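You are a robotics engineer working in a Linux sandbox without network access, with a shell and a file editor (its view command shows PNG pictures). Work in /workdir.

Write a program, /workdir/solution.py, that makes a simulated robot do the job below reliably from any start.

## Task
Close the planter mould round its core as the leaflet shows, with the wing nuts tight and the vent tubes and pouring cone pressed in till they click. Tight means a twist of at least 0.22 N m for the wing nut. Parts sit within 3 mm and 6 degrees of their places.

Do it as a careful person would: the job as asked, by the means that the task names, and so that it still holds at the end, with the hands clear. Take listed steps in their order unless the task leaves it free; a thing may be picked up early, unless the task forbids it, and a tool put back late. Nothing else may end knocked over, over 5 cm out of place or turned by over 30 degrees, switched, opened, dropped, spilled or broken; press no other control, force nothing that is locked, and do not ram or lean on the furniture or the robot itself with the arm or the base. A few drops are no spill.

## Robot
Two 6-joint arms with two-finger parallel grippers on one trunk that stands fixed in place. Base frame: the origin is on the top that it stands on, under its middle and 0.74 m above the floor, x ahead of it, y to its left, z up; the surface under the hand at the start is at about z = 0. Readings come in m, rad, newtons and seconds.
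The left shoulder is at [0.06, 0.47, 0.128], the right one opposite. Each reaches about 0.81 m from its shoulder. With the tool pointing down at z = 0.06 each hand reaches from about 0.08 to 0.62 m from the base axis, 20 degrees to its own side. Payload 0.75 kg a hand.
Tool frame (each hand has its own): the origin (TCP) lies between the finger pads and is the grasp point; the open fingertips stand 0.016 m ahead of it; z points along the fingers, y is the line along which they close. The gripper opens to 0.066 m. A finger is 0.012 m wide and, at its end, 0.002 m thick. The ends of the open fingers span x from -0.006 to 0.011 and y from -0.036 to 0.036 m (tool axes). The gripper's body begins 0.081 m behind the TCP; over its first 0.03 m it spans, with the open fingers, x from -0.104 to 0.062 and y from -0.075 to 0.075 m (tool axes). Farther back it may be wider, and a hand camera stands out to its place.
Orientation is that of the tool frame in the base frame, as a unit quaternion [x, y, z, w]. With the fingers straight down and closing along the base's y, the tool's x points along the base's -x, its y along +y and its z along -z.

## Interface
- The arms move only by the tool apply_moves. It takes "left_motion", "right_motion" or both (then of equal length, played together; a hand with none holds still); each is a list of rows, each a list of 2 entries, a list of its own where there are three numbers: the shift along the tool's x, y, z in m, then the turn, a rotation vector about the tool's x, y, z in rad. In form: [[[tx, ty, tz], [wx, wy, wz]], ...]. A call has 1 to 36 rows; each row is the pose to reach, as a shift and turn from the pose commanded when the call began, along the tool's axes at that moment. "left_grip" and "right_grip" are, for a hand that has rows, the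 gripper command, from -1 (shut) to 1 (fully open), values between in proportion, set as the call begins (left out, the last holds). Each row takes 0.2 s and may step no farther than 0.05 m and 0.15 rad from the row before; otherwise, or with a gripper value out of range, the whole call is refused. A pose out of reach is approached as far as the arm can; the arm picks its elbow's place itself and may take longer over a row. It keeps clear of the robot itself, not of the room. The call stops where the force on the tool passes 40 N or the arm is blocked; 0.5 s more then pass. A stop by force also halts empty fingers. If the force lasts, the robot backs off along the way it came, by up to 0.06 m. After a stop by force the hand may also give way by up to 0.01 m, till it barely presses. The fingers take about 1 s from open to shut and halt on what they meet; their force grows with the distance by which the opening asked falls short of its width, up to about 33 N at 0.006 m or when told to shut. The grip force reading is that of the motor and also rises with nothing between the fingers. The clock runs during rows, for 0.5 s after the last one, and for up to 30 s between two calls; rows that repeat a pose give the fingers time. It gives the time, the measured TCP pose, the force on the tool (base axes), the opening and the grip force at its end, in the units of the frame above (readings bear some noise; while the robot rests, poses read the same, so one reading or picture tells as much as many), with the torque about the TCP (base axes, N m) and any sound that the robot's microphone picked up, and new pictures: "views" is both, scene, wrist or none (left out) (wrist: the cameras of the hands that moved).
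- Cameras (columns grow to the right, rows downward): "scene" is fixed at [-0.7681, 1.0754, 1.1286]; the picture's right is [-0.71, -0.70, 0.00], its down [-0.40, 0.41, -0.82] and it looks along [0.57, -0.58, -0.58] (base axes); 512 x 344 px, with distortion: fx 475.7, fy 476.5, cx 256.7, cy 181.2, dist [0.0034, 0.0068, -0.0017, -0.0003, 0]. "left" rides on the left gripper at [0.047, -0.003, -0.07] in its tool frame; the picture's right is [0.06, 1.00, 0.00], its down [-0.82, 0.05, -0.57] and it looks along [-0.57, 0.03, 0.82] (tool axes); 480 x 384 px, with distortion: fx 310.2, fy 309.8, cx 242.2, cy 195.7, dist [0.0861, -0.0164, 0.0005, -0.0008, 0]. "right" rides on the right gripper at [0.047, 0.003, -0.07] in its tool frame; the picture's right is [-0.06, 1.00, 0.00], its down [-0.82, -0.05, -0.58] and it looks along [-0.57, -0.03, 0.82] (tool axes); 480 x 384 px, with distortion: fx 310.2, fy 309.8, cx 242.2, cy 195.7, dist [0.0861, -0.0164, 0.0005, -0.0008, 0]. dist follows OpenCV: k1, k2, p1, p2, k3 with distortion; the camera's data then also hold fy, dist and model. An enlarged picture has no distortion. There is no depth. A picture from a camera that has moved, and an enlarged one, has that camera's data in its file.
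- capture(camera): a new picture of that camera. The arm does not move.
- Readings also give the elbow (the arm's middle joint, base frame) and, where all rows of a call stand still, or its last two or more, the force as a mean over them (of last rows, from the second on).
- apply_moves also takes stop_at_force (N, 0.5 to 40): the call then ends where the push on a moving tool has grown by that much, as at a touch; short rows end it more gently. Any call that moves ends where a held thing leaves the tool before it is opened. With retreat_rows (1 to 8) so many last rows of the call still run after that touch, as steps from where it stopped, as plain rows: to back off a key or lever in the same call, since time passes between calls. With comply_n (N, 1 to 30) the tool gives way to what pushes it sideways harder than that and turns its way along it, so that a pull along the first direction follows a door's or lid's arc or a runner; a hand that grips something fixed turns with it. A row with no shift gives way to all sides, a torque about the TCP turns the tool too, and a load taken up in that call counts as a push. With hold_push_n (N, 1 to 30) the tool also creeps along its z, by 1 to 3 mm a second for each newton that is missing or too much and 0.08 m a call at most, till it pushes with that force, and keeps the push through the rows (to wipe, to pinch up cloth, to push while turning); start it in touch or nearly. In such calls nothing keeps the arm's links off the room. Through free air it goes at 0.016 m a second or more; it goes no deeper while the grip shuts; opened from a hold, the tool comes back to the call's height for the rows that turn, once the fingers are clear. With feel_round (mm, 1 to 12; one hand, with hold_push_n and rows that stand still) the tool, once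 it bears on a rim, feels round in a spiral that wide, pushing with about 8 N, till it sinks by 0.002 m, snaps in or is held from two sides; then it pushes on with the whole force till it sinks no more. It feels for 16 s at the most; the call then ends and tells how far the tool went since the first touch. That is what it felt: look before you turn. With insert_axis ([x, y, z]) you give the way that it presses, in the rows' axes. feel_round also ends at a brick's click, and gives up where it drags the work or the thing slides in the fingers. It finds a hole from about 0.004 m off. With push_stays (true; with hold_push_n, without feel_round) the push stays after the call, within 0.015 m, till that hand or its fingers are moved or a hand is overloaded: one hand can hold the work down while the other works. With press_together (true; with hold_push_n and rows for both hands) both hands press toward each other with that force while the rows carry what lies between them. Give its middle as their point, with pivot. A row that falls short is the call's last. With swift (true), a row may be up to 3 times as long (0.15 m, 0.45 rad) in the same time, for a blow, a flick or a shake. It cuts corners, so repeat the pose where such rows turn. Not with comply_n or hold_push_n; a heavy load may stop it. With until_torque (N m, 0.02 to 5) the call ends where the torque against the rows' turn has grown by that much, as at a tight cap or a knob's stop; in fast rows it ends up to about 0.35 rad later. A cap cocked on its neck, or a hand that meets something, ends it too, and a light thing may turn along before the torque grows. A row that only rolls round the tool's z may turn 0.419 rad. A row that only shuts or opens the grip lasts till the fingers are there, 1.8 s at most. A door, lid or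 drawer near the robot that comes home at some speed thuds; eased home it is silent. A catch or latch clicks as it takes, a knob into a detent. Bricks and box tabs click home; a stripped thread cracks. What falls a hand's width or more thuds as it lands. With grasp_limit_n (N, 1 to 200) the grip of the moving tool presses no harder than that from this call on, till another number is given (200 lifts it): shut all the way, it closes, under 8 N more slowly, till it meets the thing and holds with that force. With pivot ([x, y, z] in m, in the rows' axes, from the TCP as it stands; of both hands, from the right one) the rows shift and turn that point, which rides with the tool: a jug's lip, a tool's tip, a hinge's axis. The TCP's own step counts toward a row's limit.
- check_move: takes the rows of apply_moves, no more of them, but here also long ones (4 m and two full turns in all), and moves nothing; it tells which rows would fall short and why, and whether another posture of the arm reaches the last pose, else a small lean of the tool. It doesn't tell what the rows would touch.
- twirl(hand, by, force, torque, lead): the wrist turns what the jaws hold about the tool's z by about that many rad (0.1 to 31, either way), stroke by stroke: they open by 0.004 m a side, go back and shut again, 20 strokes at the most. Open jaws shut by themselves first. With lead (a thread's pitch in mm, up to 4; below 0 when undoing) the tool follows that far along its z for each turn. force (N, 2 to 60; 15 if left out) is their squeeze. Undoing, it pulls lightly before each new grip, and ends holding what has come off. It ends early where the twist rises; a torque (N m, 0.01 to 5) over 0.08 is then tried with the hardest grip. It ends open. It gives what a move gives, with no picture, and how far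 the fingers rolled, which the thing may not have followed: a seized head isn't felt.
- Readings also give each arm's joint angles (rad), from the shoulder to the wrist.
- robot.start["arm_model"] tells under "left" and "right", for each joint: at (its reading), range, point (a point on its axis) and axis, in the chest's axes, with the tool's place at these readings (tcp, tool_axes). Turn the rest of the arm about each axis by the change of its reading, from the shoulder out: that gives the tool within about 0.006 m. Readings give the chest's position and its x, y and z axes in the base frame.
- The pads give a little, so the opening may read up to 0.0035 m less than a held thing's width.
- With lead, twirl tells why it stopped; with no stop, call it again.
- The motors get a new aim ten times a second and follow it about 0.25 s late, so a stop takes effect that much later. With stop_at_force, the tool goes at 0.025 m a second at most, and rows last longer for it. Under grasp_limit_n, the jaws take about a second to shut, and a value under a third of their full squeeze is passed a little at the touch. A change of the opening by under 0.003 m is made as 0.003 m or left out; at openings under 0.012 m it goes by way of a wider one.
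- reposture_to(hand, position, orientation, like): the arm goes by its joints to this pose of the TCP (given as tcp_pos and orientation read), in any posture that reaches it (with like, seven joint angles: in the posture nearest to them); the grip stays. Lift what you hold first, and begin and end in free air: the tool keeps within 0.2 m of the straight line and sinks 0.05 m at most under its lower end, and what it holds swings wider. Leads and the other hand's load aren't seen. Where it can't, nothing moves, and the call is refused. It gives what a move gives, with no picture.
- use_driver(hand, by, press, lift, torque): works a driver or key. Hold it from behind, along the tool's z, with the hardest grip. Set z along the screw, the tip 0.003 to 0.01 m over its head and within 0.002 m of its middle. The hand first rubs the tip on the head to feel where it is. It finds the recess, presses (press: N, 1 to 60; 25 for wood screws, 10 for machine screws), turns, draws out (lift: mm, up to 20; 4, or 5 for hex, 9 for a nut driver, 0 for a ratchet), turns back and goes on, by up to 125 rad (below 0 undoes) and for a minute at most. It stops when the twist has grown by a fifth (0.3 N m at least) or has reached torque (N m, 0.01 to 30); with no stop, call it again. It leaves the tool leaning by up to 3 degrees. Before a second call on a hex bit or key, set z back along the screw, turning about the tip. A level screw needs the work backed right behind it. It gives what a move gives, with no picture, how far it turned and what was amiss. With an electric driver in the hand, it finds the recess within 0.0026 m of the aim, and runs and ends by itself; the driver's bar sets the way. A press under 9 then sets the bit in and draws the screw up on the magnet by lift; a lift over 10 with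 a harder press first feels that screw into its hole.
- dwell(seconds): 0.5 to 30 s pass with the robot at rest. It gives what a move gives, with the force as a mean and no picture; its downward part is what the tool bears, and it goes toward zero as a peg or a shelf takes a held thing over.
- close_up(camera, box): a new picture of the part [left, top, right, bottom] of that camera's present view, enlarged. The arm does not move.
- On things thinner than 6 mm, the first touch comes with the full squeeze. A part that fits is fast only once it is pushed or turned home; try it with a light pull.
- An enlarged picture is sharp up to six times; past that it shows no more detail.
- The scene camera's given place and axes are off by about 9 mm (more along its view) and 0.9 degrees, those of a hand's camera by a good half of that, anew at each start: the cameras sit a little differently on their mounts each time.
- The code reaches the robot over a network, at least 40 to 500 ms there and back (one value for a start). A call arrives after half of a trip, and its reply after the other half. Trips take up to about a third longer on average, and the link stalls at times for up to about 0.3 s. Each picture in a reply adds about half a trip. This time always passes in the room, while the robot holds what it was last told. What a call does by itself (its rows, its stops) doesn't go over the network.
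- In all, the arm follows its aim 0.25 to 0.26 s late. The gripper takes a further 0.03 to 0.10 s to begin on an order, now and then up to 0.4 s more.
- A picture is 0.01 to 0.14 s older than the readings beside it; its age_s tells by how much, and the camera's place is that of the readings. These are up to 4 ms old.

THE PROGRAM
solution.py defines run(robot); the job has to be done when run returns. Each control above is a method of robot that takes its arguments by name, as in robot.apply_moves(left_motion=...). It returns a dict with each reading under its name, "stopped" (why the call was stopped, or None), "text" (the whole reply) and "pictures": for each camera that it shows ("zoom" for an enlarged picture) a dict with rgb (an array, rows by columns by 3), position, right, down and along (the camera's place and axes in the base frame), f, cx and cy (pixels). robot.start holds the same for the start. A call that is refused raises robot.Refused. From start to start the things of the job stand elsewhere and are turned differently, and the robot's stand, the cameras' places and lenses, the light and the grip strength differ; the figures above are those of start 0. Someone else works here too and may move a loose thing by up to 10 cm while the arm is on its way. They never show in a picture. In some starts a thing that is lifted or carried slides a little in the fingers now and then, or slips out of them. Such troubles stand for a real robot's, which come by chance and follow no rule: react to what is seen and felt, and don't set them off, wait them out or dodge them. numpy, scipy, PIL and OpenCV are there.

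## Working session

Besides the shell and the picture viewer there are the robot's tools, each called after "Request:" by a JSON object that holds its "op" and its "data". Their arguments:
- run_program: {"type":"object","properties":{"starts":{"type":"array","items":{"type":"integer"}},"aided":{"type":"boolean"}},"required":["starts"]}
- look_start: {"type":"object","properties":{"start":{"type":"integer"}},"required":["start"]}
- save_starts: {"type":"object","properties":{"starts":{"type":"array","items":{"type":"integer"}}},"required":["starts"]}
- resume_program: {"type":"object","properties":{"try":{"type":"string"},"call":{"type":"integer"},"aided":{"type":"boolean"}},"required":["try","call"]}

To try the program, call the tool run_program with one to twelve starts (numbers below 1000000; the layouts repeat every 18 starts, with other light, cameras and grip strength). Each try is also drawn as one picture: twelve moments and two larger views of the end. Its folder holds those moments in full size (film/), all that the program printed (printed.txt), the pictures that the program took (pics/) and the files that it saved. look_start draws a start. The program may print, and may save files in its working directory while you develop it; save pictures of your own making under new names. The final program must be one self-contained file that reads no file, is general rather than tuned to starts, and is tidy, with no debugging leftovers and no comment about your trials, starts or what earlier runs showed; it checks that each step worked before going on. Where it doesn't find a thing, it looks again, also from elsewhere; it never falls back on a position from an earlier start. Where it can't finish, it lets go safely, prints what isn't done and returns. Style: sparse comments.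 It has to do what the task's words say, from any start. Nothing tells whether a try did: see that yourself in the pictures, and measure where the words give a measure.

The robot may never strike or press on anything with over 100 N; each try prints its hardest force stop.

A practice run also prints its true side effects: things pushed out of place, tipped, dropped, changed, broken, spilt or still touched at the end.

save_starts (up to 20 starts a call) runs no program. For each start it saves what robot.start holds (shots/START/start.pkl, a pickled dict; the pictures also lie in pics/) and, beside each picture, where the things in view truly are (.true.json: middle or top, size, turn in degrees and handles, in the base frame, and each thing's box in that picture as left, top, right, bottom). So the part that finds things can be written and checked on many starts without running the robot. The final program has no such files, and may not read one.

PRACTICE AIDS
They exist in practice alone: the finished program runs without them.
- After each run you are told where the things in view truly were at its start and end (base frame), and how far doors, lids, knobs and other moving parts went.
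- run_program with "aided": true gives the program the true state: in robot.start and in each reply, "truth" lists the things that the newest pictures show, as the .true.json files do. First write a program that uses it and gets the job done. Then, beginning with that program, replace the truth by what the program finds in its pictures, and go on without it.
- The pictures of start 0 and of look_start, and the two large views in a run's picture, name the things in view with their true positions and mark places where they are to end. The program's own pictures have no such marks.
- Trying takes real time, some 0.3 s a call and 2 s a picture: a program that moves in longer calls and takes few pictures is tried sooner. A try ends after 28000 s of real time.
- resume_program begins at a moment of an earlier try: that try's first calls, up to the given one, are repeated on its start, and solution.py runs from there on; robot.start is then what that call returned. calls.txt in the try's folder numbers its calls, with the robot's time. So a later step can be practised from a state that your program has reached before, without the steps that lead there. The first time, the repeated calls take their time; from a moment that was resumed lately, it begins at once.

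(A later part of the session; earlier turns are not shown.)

View /workdir/tmp/scenes0.png

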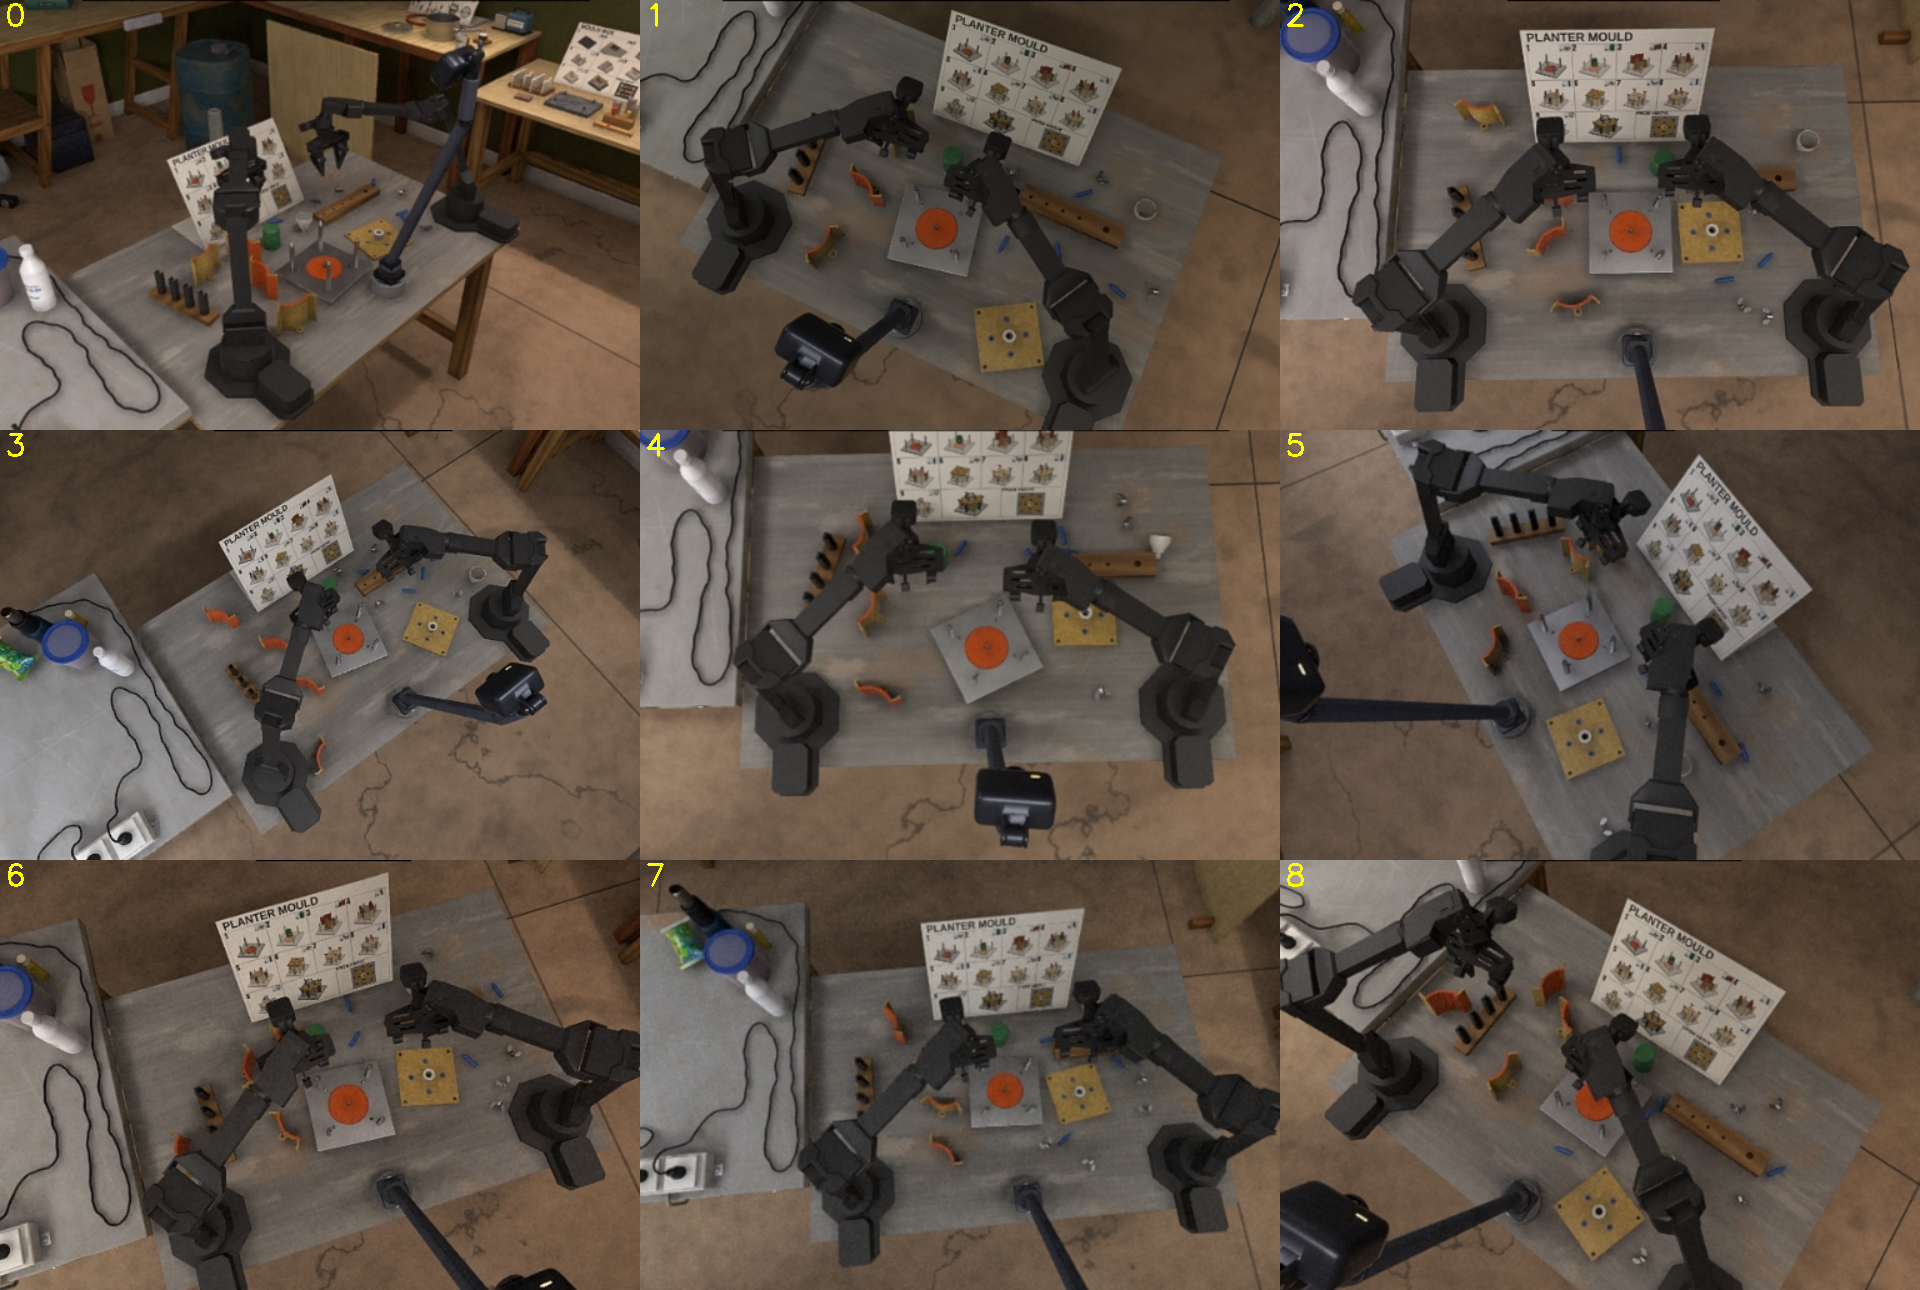

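View /workdir/tmp/scenes1.png

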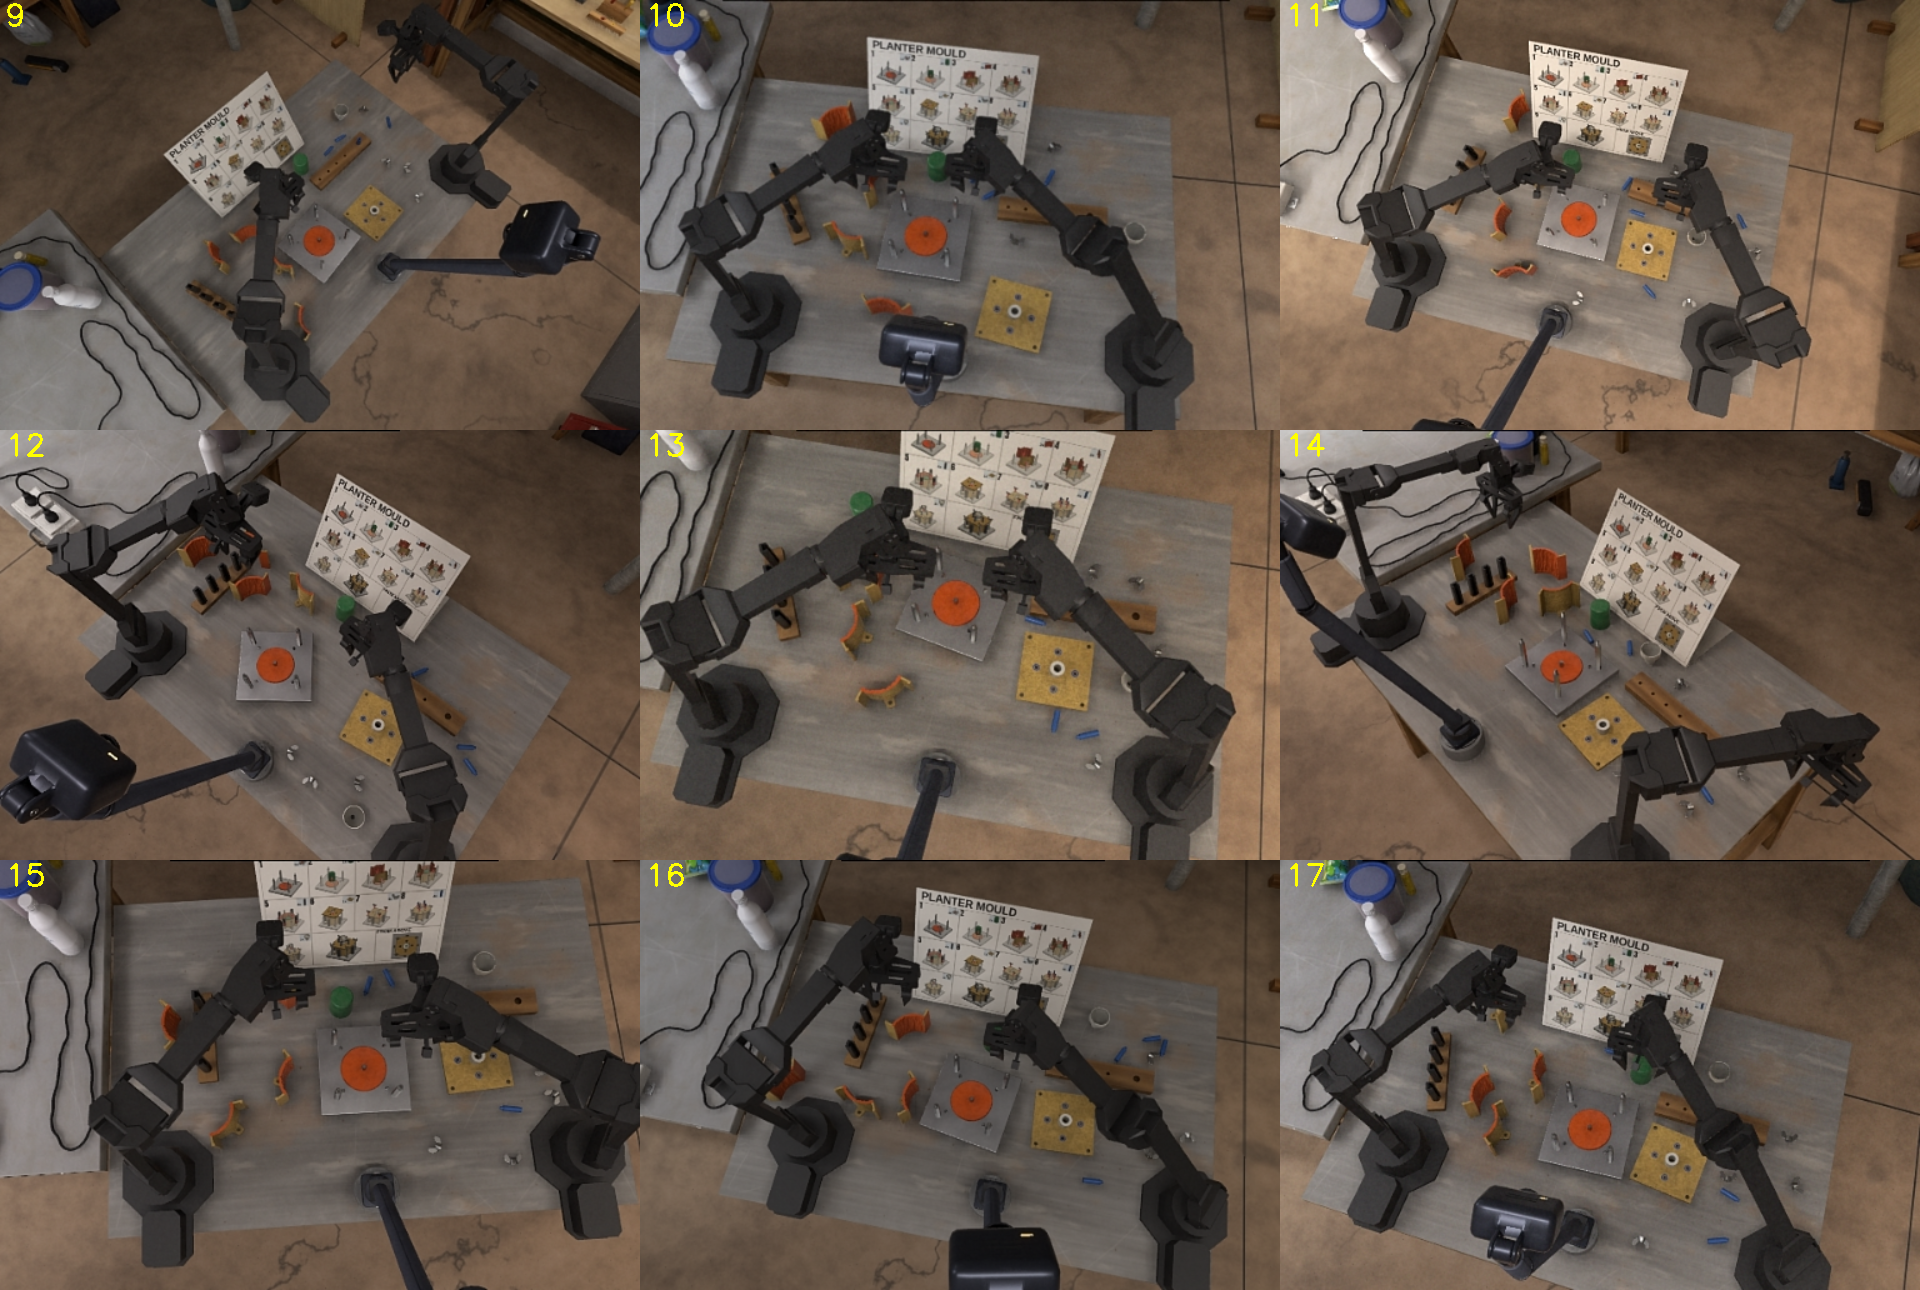

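```bash
cd /workdir; sed -n 120,400p tmp/truth.txt | grep -v -e clip | awk '{$1=$1};1' | cut -c1-110 | grep -e '---' -e plate -e cone -e core; cat > solution.py <<'EOF'
import os, sys
import numpy as np, cv2
def run(robot):
    print(os.getcwd(), sys.version, __file__ if '__file__' in globals() else None)
    print([a for a in dir(robot) if not a.startswith('_')])
    print(os.path.exists('/workdir/tmp/truth.txt'))
    print(robot.start.get('truth'))
    for box in [[228,0,400,135],[240,10,320,64],[305,30,385,84],[235,40,315,94],[300,60,380,114],[228,70,308,124],[290,85,370,139]]:
        r=robot.close_up(camera='scene',box=box)
        print(r.keys(), r['text'])
        print({k:(v.shape if k=='rgb' else v) for k,v in r['pictures']['zoom'].items()})
EOF
```

```text
--- 7
mould core [0.475, 0.021, 0.035] [0.058, 0.056, 0.069] 66.0 0 [0.0, 0.069]
mould plate [0.306, 0.022, 0.063] [0.21, 0.21, 0.126] -93.0 0 [0.0, 0.126]
--- 8
mould core [0.473, -0.024, 0.035] [0.058, 0.056, 0.069] -24.0 0 [0.0, 0.069]
mould plate [0.31, 0.008, 0.063] [0.21, 0.21, 0.126] -90.0 0 [0.0, 0.126]
--- 9
mould core [0.488, -0.07, 0.035] [0.058, 0.056, 0.069] 117.0 0 [0.0, 0.069]
mould plate [0.239, 0.093, 0.063] [0.21, 0.21, 0.126] -175.0 0 [0.0, 0.126]
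--- 10
mould core [0.498, 0.085, 0.035] [0.058, 0.056, 0.069] -90.0 0 [0.0, 0.069]
mould plate [0.303, 0.091, 0.063] [0.21, 0.21, 0.126] -93.0 0 [0.0, 0.126]
--- 11
mould core [0.479, 0.072, 0.035] [0.058, 0.056, 0.069] -38.0 0 [0.0, 0.069]
mould plate [0.31, 0.008, 0.063] [0.21, 0.21, 0.126] -90.0 0 [0.0, 0.126]
--- 12
mould core [0.5, 0.088, 0.035] [0.058, 0.056, 0.069] 88.0 0 [0.0, 0.069]
mould plate [0.237, 0.136, 0.063] [0.21, 0.21, 0.126] -52.0 0 [0.0, 0.126]
--- 13
mould core [0.57, 0.276, 0.035] [0.058, 0.056, 0.069] -109.0 0 [0.0, 0.069]
mould plate [0.384, 0.026, 0.063] [0.21, 0.21, 0.126] -102.0 0 [0.0, 0.126]
--- 14
mould core [0.5, 0.069, 0.035] [0.058, 0.056, 0.069] 166.0 0 [0.0, 0.069]
mould plate [0.31, 0.008, 0.063] [0.21, 0.21, 0.126] -90.0 0 [0.0, 0.126]
--- 15
mould core [0.441, 0.048, 0.035] [0.058, 0.056, 0.069] -108.0 0 [0.0, 0.069]
mould plate [0.279, 0.006, 0.063] [0.21, 0.21, 0.126] -91.0 0 [0.0, 0.126]
--- 16
mould core [0.408, 0.058, 0.035] [0.058, 0.056, 0.069] 88.0 0 [0.0, 0.069]
mould plate [0.23, 0.087, 0.063] [0.21, 0.21, 0.126] -100.0 0 [0.0, 0.126]
--- 17
mould core [0.44, -0.029, 0.035] [0.058, 0.056, 0.069] 115.0 0 [0.0, 0.069]
mould plate [0.249, 0.049, 0.063] [0.21, 0.21, 0.126] -86.0 0 [0.0, 0.126]
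```

Request:
{"op": "run_program", "data": {"starts": [1], "aided": true}}

```text
start 1: the program ran to its end; ended at 1 s after 7 calls; force stops 0; side effects: none; picture: runs/003_start1/film.png
truly, at the start (base frame, m): mould plate middle [0.242, 0.02, 0.063], turned 102.0 degrees; mould core middle [0.424, 0.058, 0.035], turned -76.0 degrees; mould quarter middle [0.267, 0.222, 0.045], turned -24.0 degrees; flange clip middle [0.207, 0.401, 0.047], turned 98.0 degrees; mould quarter middle [0.076, 0.243, 0.045], turned -103.0 degrees; flange clip middle [0.259, 0.408, 0.047], turned 98.0 degrees; mould quarter middle [0.433, 0.203, 0.045], turned -92.0 degrees; flange clip middle [0.31, 0.415, 0.047], turned 98.0 degrees; mould quarter middle [0.436, 0.32, 0.045], turned 73.0 degrees; flange clip middle [0.362, 0.422, 0.047], turned 98.0 degrees; mould lid middle [0.07, -0.258, 0.015], turned 31.0 degrees; wing nut middle [0.552, -0.318, 0.009], turned 46.0 degrees; vent tube middle [0.279, -0.153, 0.007], turned 175.0 degrees; wing nut middle [0.325, -0.542, 0.009], turned -160.0 degrees; vent tube middle [0.289, -0.461, 0.007], turned -107.0 degrees; vent tube middle [0.321, -0.286, 0.007], turned -153.0 degrees
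truly, at the end (base frame, m): mould plate middle [0.242, 0.02, 0.063], turned 102.0 degrees; mould core middle [0.424, 0.058, 0.035], turned -76.0 degrees; mould quarter middle [0.267, 0.222, 0.045], turned -24.0 degrees; flange clip middle [0.207, 0.401, 0.047], turned 98.0 degrees; mould quarter middle [0.076, 0.243, 0.045], turned -103.0 degrees; flange clip middle [0.259, 0.408, 0.047], turned 98.0 degrees; mould quarter middle [0.433, 0.203, 0.045], turned -92.0 degrees; flange clip middle [0.31, 0.415, 0.047], turned 98.0 degrees; mould quarter middle [0.436, 0.32, 0.045], turned 73.0 degrees; flange clip middle [0.362, 0.422, 0.047], turned 98.0 degrees; mould lid middle [0.07, -0.258, 0.015], turned 31.0 degrees; wing nut middle [0.552, -0.318, 0.009], turned 46.0 degrees; vent tube middle [0.279, -0.153, 0.007], turned 175.0 degrees; wing nut middle [0.325, -0.542, 0.009], turned -160.0 degrees; vent tube middle [0.289, -0.461, 0.007], turned -107.0 degrees; vent tube middle [0.321, -0.286, 0.007], turned -153.0 degrees
.2, 'cy': 464.1, 'age_s': 0.096, 'rgb': (346, 512, 3)}
dict_keys(['stopped', 'text', '6.40 times; it has an f, cx and cy of its own', 'truth', 'pictures']) 6.40 times; it has an f, cx and cy of its own
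{'position': array([-0.0839, -0.1868,  1.4822]), 'right': array([ 0.4179, -0.9085,  0.    ]), 'down': array([-0.8768, -0.4033, -0.2619]), 'along': array([ 0.2379,  0.1095, -0.9651]), 'f': 3046.6, 'cx': 106.7, 'cy': 1092.6, 'age_s': 0.113, 'rgb': (346, 512, 3)}
dict_keys(['stopped', 'text', '6.40 times; it has an f, cx and cy of its own', 'truth', 'pictures']) 6.40 times; it has an f, cx and cy of its own
{'position': array([-0.0839, -0.1868,  1.4822]), 'right': array([ 0.4179, -0.9085,  0.    ]), 'down': array([-0.8768, -0.4033, -0.2619]), 'along': array([ 0.2379,  0.1095, -0.9651]), 'f': 3046.6, 'cx': -309.2, 'cy': 965.3, 'age_s': 0.096, 'rgb': (346, 512, 3)}
dict_keys(['stopped', 'text', '6.40 times; it has an f, cx and cy of its own', 'truth', 'pictures']) 6.40 times; it has an f, cx and cy of its own
{'position': array([-0.0839, -0.1868,  1.4822]), 'right': array([ 0.4179, -0.9085,  0.    ]), 'down': array([-0.8768, -0.4033, -0.2619]), 'along': array([ 0.2379,  0.1095, -0.9651]), 'f': 3046.6, 'cx': 138.7, 'cy': 901.7, 'age_s': 0.089, 'rgb': (346, 512, 3)}
dict_keys(['stopped', 'text', '6.40 times; it has an f, cx and cy of its own', 'truth', 'pictures']) 6.40 times; it has an f, cx and cy of its own
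{'position': array([-0.0839, -0.1868,  1.4822]), 'right': array([ 0.4179, -0.9085,  0.    ]), 'down': array([-0.8768, -0.4033, -0.2619]), 'along': array([ 0.2379,  0.1095, -0.9651]), 'f': 3046.6, 'cx': -277.2, 'cy': 773.8, 'age_s': 0.116, 'rgb': (346, 512, 3)}
dict_keys(['stopped', 'text', '6.40 times; it has an f, cx and cy of its own', 'truth', 'pictures']) 6.40 times; it has an f, cx and cy of its own
{'position': array([-0.0839, -0.1868,  1.4822]), 'right': array([ 0.4179, -0.9085,  0.    ]), 'down': array([-0.8768, -0.4033, -0.2619]), 'along': array([ 0.2379,  0.1095, -0.9651]), 'f': 3046.6, 'cx': 183.6, 'cy': 710.3, 'age_s': 0.11, 'rgb': (346, 512, 3)}
dict_keys(['stopped', 'text', '6.40 times; it has an f, cx and cy of its own', 'truth', 'pictures']) 6.40 times; it has an f, cx and cy of its own
{'position': array([-0.0839, -0.1868,  1.4822]), 'right': array([ 0.4179, -0.9085,  0.    ]), 'down': array([-0.8768, -0.4033, -0.2619]), 'along': array([ 0.2379,  0.1095, -0.9651]), 'f': 3043.4, 'cx': -212.9, 'cy': 614.3, 'age_s': 0.103, 'rgb': (346, 512, 3)}
```

```bash
cd /workdir; ls runs/003_start1 runs/003_start1/*; head -c 6000 runs/003_start1/printed.txt; cat runs/003_start1/calls.txt; python3 -c "
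import cv2,glob,numpy as np
f=sorted(glob.glob('runs/003_start1/pics/*zoom*.png'))
print(f)
im=[cv2.resize(cv2.imread(x),(900,608),interpolation=cv2.INTER_CUBIC) for x in f[1:]]
cv2.imwrite('tmp/a.png',np.vstack([np.hstack(im[i*2:i*2+2]) for i in range(3)]))
"
```

```text
runs/003_start1/calls.txt
runs/003_start1/film.png
runs/003_start1/printed.txt
runs/003_start1/solution.py

runs/003_start1:
calls.txt
film
film.png
pics
printed.txt
solution.py

runs/003_start1/film:
00_0s.png
01_0s.png
02_0s.png
03_0s.png
04_0s.png
05_0s.png
06_1s.png
07_1s.png
08_1s.png
09_1s.png
10_1s.png
11_1s.png

runs/003_start1/pics:
000_left.json
000_left.png
000_right.json
000_right.png
000_scene.json
000_scene.png
001_zoom.json
001_zoom.png
002_zoom.json
002_zoom.png
003_zoom.json
003_zoom.png
004_zoom.json
004_zoom.png
005_zoom.json
005_zoom.png
006_zoom.json
006_zoom.png
007_zoom.json
007_zoom.png
/workdir/runs/003_start1 3.13.15 (main, Aug  5 2026, 12:25:43) [GCC 15.3.0] solution.py
['Refused', 'start']
True
[{'name': 'mould plate', 'centre': [0.242, 0.02, 0.063], 'size': [0.21, 0.21, 0.126], 'yaw': 102.0, 'tilt': 0, 'foot_top_z': [0.0, 0.126]}, {'name': 'mould core', 'centre': [0.424, 0.058, 0.035], 'size': [0.058, 0.056, 0.069], 'yaw': -76.0, 'tilt': 0, 'foot_top_z': [0.0, 0.069]}, {'name': 'mould quarter', 'centre': [0.267, 0.222, 0.045], 'size': [0.043, 0.119, 0.09], 'yaw': -24.0, 'tilt': 0, 'foot_top_z': [0.0, 0.09]}, {'name': 'flange clip', 'centre': [0.207, 0.401, 0.047], 'size': [0.017, 0.021, 0.084], 'yaw': 98.0, 'tilt': 0, 'foot_top_z': [0.005, 0.089]}, {'name': 'mould quarter', 'centre': [0.076, 0.243, 0.045], 'size': [0.043, 0.119, 0.09], 'yaw': -103.0, 'tilt': 0, 'foot_top_z': [0.0, 0.09]}, {'name': 'flange clip', 'centre': [0.259, 0.408, 0.047], 'size': [0.017, 0.021, 0.084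], 'yaw': 98.0, 'tilt': 0, 'foot_top_z': [0.005, 0.089]}, {'name': 'mould quarter', 'centre': [0.433, 0.203, 0.045], 'size': [0.043, 0.119, 0.09], 'yaw': -92.0, 'tilt': 0, 'foot_top_z': [0.0, 0.09]}, {'name': 'flange clip', 'centre': [0.31, 0.415, 0.047], 'size': [0.017, 0.021, 0.084], 'yaw': 98.0, 'tilt': 0, 'foot_top_z': [0.005, 0.089]}, {'name': 'mould quarter', 'centre': [0.436, 0.32, 0.045], 'size': [0.043, 0.119, 0.09], 'yaw': 73.0, 'tilt': 0, 'foot_top_z': [0.0, 0.09]}, {'name': 'flange clip', 'centre': [0.362, 0.422, 0.047], 'size': [0.017, 0.021, 0.084], 'yaw': 98.0, 'tilt': 0, 'foot_top_z': [0.005, 0.089]}, {'name': 'mould lid', 'centre': [0.07, -0.258, 0.015], 'size': [0.156, 0.156, 0.03], 'yaw': 31.0, 'tilt': 0, 'foot_top_z': [0.0, 0.03]}, {'name': 'wing nut', 'centre': [0.552, -0.318, 0.009], 'size': [0.04, 0.018, 0.023], 'yaw': 46.0, 'tilt': 90, 'foot_top_z': [0.0, 0.018]}, {'name': 'vent tube', 'centre': [0.279, -0.153, 0.007], 'size': [0.013, 0.013, 0.049], 'yaw': 175.0, 'tilt': 90, 'foot_top_z': [0.0, 0.013]}, {'name': 'wing nut', 'centre': [0.325, -0.542, 0.009], 'size': [0.04, 0.018, 0.023], 'yaw': -160.0, 'tilt': 90, 'foot_top_z': [0.0, 0.018]}, {'name': 'vent tube', 'centre': [0.289, -0.461, 0.007], 'size': [0.013, 0.013, 0.049], 'yaw': -107.0, 'tilt': 90, 'foot_top_z': [0.0, 0.013]}, {'name': 'vent tube', 'centre': [0.321, -0.286, 0.007], 'size': [0.013, 0.013, 0.049], 'yaw': -153.0, 'tilt': 90, 'foot_top_z': [0.0, 0.013]}]
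dict_keys(['stopped', 'text', '2.58 times; it has an f, cx and cy of its own', 'truth', 'pictures']) 2.58 times; it has an f, cx and cy of its own
{'position': array([-0.0839, -0.1868,  1.4822]), 'right': array([ 0.4179, -0.9085,  0.    ]), 'down': array([-0.8768, -0.4033, -0.2619]), 'along': array([ 0.2379,  0.1095, -0.9651]), 'f': 1226.4, 'cx': 108.2, 'cy': 464.1, 'age_s': 0.096, 'rgb': (346, 512, 3)}
dict_keys(['stopped', 'text', '6.40 times; it has an f, cx and cy of its own', 'truth', 'pictures']) 6.40 times; it has an f, cx and cy of its own
{'position': array([-0.0839, -0.1868,  1.4822]), 'right': array([ 0.4179, -0.9085,  0.    ]), 'down': array([-0.8768, -0.4033, -0.2619]), 'along': array([ 0.2379,  0.1095, -0.9651]), 'f': 3046.6, 'cx': 106.7, 'cy': 1092.6, 'age_s': 0.113, 'rgb': (346, 512, 3)}
dict_keys(['stopped', 'text', '6.40 times; it has an f, cx and cy of its own', 'truth', 'pictures']) 6.40 times; it has an f, cx and cy of its own
{'position': array([-0.0839, -0.1868,  1.4822]), 'right': array([ 0.4179, -0.9085,  0.    ]), 'down': array([-0.8768, -0.4033, -0.2619]), 'along': array([ 0.2379,  0.1095, -0.9651]), 'f': 3046.6, 'cx': -309.2, 'cy': 965.3, 'age_s': 0.096, 'rgb': (346, 512, 3)}
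dict_keys(['stopped', 'text', '6.40 times; it has an f, cx and cy of its own', 'truth', 'pictures']) 6.40 times; it has an f, cx and cy of its own
{'position': array([-0.0839, -0.1868,  1.4822]), 'right': array([ 0.4179, -0.9085,  0.    ]), 'down': array([-0.8768, -0.4033, -0.2619]), 'along': array([ 0.2379,  0.1095, -0.9651]), 'f': 3046.6, 'cx': 138.7, 'cy': 901.7, 'age_s': 0.089, 'rgb': (346, 512, 3)}
dict_keys(['stopped', 'text', '6.40 times; it has an f, cx and cy of its own', 'truth', 'pictures']) 6.40 times; it has an f, cx and cy of its own
{'position': array([-0.0839, -0.1868,  1.4822]), 'right': array([ 0.4179, -0.9085,  0.    ]), 'down': array([-0.8768, -0.4033, -0.2619]), 'along': array([ 0.2379,  0.1095, -0.9651]), 'f': 3046.6, 'cx': -277.2, 'cy': 773.8, 'age_s': 0.116, 'rgb': (346, 512, 3)}
dict_keys(['stopped', 'text', '6.40 times; it has an f, cx and cy of its own', 'truth', 'pictures']) 6.40 times; it has an f, cx and cy of its own
{'position': array([-0.0839, -0.1868,  1.4822]), 'right': array([ 0.4179, -0.9085,  0.    ]), 'down': array([-0.8768, -0.4033, -0.2619]), 'along': array([ 0.2379,  0.1095, -0.9651]), 'f': 3046.6, 'cx': 183.6, 'cy': 710.3, 'age_s': 0.11, 'rgb': (346, 512, 3)}
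dict_keys(['stopped', 'text', '6.40 times; it has an f, cx and cy of its own', 'truth', 'pictures']) 6.40 times; it has an f, cx and cy of its own
{'position': array([-0.0839, -0.1868,  1.4822]), 'right': array([ 0.4179, -0.9085,  0.    ]), 'down': array([-0.8768, -0.4033, -0.2619]), 'along': array([ 0.2379,  0.1095, -0.9651]), 'f': 3043.4, 'cx': -212.9, 'cy': 614.3, 'age_s': 0.103, 'rgb': (346, 512, 3)}
1 0.1 s close_up
2 0.2 s close_up
3 0.4 s close_up
4 0.6 s close_up
5 0.7 s close_up
6 0.9 s close_up
7 1.0 s close_up
['runs/003_start1/pics/001_zoom.png', 'runs/003_start1/pics/002_zoom.png', 'runs/003_start1/pics/003_zoom.png', 'runs/003_start1/pics/004_zoom.png', 'runs/003_start1/pics/005_zoom.png', 'runs/003_start1/pics/006_zoom.png', 'runs/003_start1/pics/007_zoom.png']
```

View /workdir/tmp/a.png

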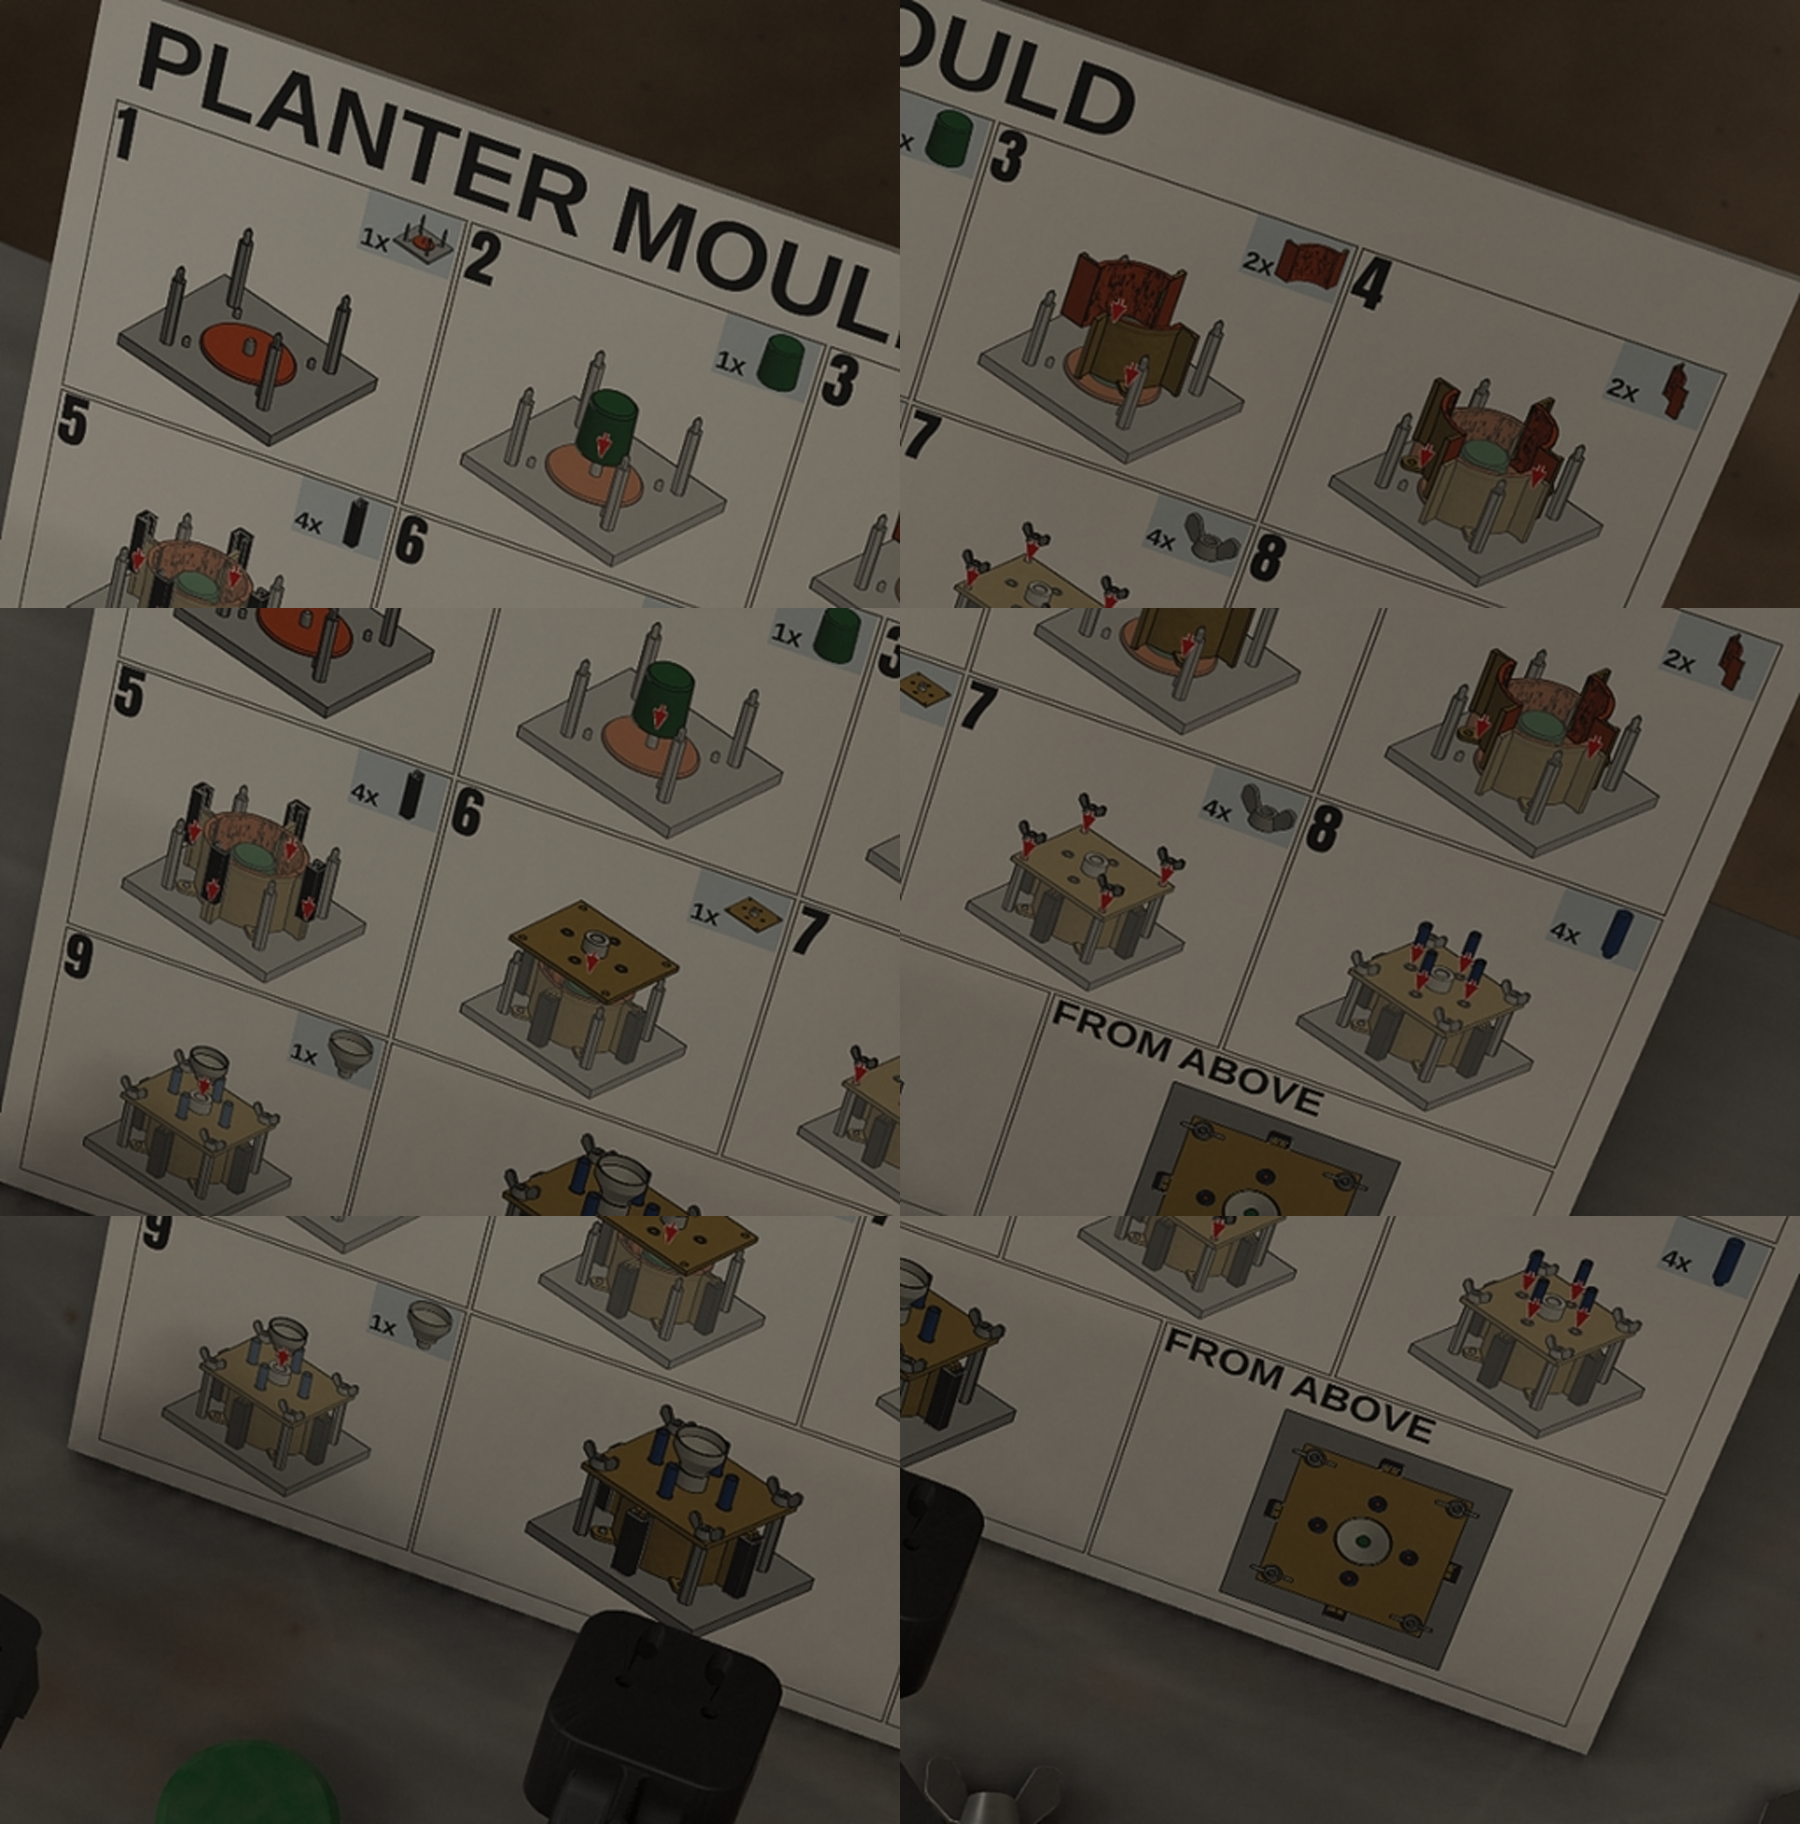

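View /workdir/runs/003_start1/film.png

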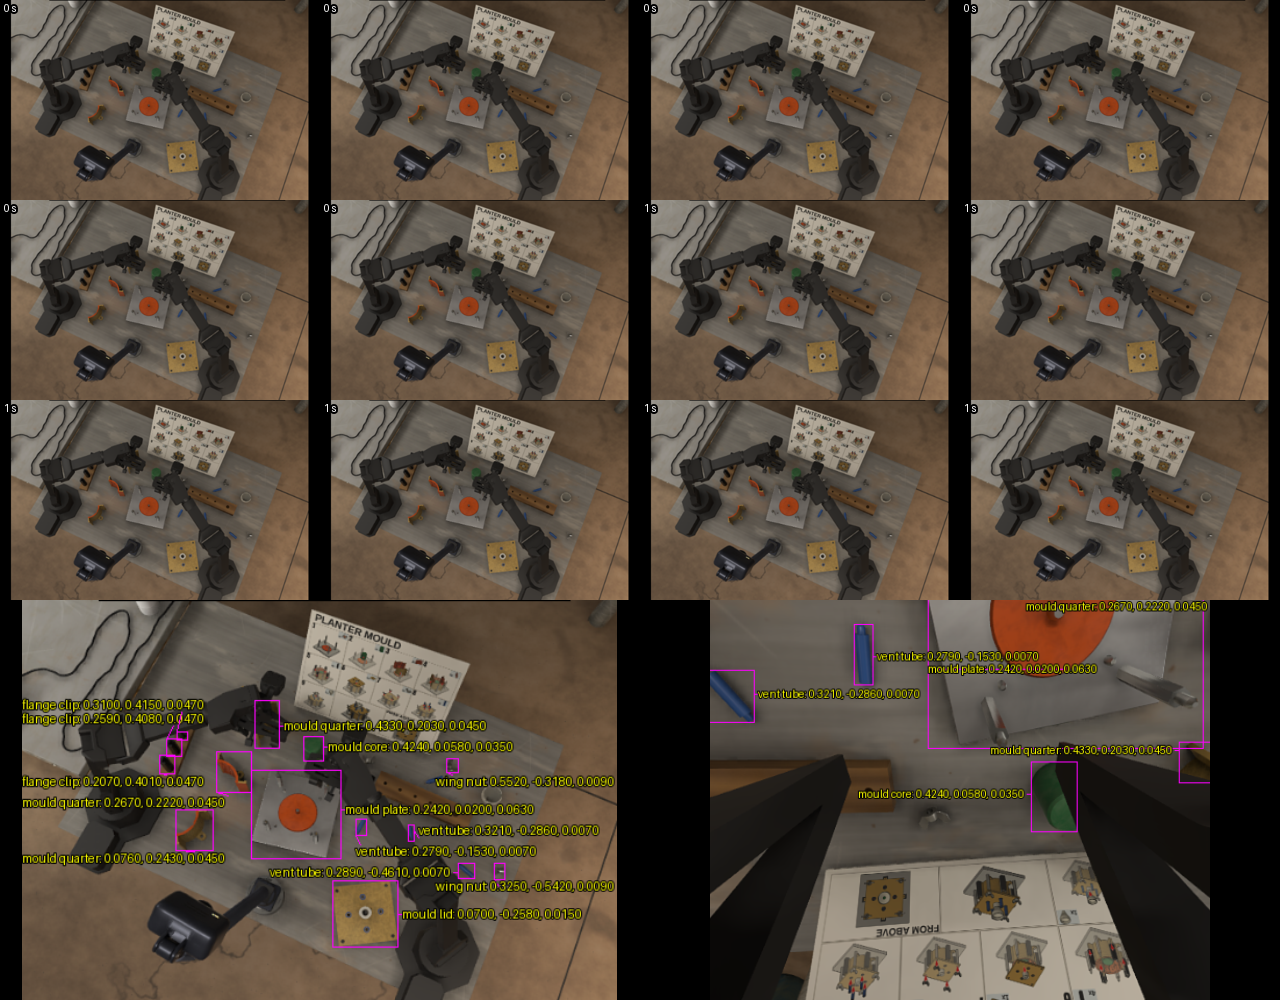

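```bash
cd /workdir; mkdir -p dev; cat > dev/base.py <<'EOF'
import pickle, time
import numpy as np, cv2
from scipy.spatial.transform import Rotation as Rot
np.set_printoptions(precision=4, suppress=True, linewidth=200)

def T(R=np.eye(3), p=(0,0,0)):
    M=np.eye(4); M[:3,:3]=R; M[:3,3]=p; return M
def rv(v): return Rot.from_rotvec(v).as_matrix()
def down(yaw=0., pitch=0., roll=0.):
    """yaw deg about base z; pitch deg about tool y; roll about tool x"""
    return rv([0,0,np.radians(yaw)])@np.diag([-1.,1,-1])@rv([0,np.radians(pitch),0])@rv([np.radians(roll),0,0])

class Log:
    def __init__(s, robot):
        s.r=robot; s.log=[('start',{},robot.start)]; s.state=dict(robot.start); s.Refused=robot.Refused; s.start=robot.start
    def __getattr__(s,name):
        def f(**k):
            t=time.time()
            out=getattr(s.r,name)(**k)
            out['wall']=time.time()-t
            s.log.append((name,k,out))
            s.state.update({a:b for a,b in out.items() if a!='pictures'})
            return out
        return f
    def note(s,tag,**k): s.log.append(('note',dict(tag=tag,**k),{}))
    def save(s): pickle.dump(s.log,open('log.pkl','wb'))
    def pose(s,h):
        return T(Rot.from_quat(s.state[h+'_orientation']).as_matrix(), s.state[h+'_tcp_pos'])
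    def rows(s,h,goal,step=0.04,turn=0.13,hold=1):
        D=np.linalg.inv(s.pose(h))@goal
        w=Rot.from_matrix(D[:3,:3]).as_rotvec(); t=D[:3,3]
        n=max(1,int(np.ceil(max(np.linalg.norm(t)/step,np.linalg.norm(w)/turn))))
        rows=[[(t*i/n).tolist(),(w*i/n).tolist()] for i in range(1,n+1)]
        return rows+[rows[-1]]*hold
    def go(s,h,p,R,grip=None,n=1,**k):
        for i in range(n):
            kk=dict(k); kk[h+'_motion']=s.rows(h,T(R,p))
            if grip is not None: kk[h+'_grip']=grip
            out=s.apply_moves(**kk)
            e=np.linalg.inv(T(R,p))@s.pose(h)
            print(h,'go',np.round(p,3),'err mm',(s.pose(h)[:3,3]-p)*1e3,'deg',np.degrees(Rot.from_matrix(e[:3,:3]).as_rotvec()),out['stopped'],'F',out[h+'_ft_force'],'wall %.2f'%out['wall'])
        return out
    def zoom_at(s,cam,pic,P,size):
        d=np.asarray(P)-pic['position']; z=d@pic['along']
        u=pic['cx']+pic['f']*(d@pic['right'])/z; v=pic['cy']+pic['f']*(d@pic['down'])/z
        H,W=pic['rgb'].shape[:2]
        hw=min(max(size*pic['f']/z/2,W/12),W/2); hh=hw*H/W
        u=np.clip(u,hw,W-hw); v=np.clip(v,hh,H-hh)
        return s.close_up(camera=cam,box=[int(u-hw),int(v-hh),int(u+hw),int(v+hh)])
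EOF
grep -A17 -e '--- 14' tmp/truth.txt
cat > solution.py <<'EOF'
import sys; sys.path.insert(0,'/workdir/dev')
from base import *
def run(robot):
    r=Log(robot)
    try:
        print(r.go('left',[0.35,0.30,0.25],down(0),n=3)['text'])
        r.go('right',[0.30,-0.35,0.25],down(0),n=3)
        print(r.check_move(left_motion=[[[0,0,0.05],[0,0,0]]])['text'])
        p=r.capture(camera='left'); print(p['text'], p.keys(), p['wall'])
        p=r.capture(camera='right')
        r.go('right',[0.30,-0.55,0.25],down(0),n=1)
        r.go('left',[0.25,0.55,0.25],down(0),n=1)
        p=r.capture(camera='scene')['pictures']['scene']
        for P,s in [([0.31,0.008,0.05],0.35),([0.4,0.3,0.05],0.25),([0.3,0.45,0.05],0.25),([0.15,-0.2,0.02],0.25),([0.5,-0.05,0.02],0.25),([0.4,-0.3,0.02],0.25)]:
            print(r.zoom_at('scene',p,P,s)['wall'])
    finally: r.save()
EOF
```

```text
--- 14
   flange clip [0.247, 0.384, 0.047] [0.017, 0.021, 0.084] 90.0 0 [0.005, 0.089] 
   flange clip [0.299, 0.384, 0.047] [0.017, 0.021, 0.084] 90.0 0 [0.005, 0.089] 
   flange clip [0.351, 0.384, 0.047] [0.017, 0.021, 0.084] 90.0 0 [0.005, 0.089] 
   flange clip [0.403, 0.384, 0.047] [0.017, 0.021, 0.084] 90.0 0 [0.005, 0.089] 
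   mould core [0.5, 0.069, 0.035] [0.058, 0.056, 0.069] 166.0 0 [0.0, 0.069] 
   mould lid [0.265, -0.198, 0.015] [0.156, 0.156, 0.03] -94.0 0 [0.0, 0.03] 
   mould plate [0.31, 0.008, 0.063] [0.21, 0.21, 0.126] -90.0 0 [0.0, 0.126] 
   mould quarter [0.335, 0.284, 0.045] [0.043, 0.119, 0.09] 125.0 0 [0.0, 0.09] 
   mould quarter [0.344, 0.511, 0.045] [0.043, 0.119, 0.09] 125.0 0 [0.0, 0.09] 
   mould quarter [0.445, 0.174, 0.045] [0.043, 0.119, 0.09] -114.0 0 [0.0, 0.09] 
   mould quarter [0.525, 0.322, 0.045] [0.043, 0.119, 0.09] 26.0 0 [0.0, 0.09] 
   vent tube [0.319, -0.477, 0.007] [0.013, 0.013, 0.049] 73.0 90 [0.0, 0.013] 
   vent tube [0.438, 0.05, 0.007] [0.013, 0.013, 0.049] 73.0 90 [0.0, 0.013] 
   wing nut [0.22, -0.31, 0.009] [0.04, 0.018, 0.023] 176.0 90 [0.0, 0.018] 
   wing nut [0.263, -0.47, 0.009] [0.04, 0.018, 0.023] -113.0 90 [0.0, 0.018] 
   wing nut [0.419, -0.5, 0.009] [0.04, 0.018, 0.023] 51.0 90 [0.0, 0.018] 
--- 15
```

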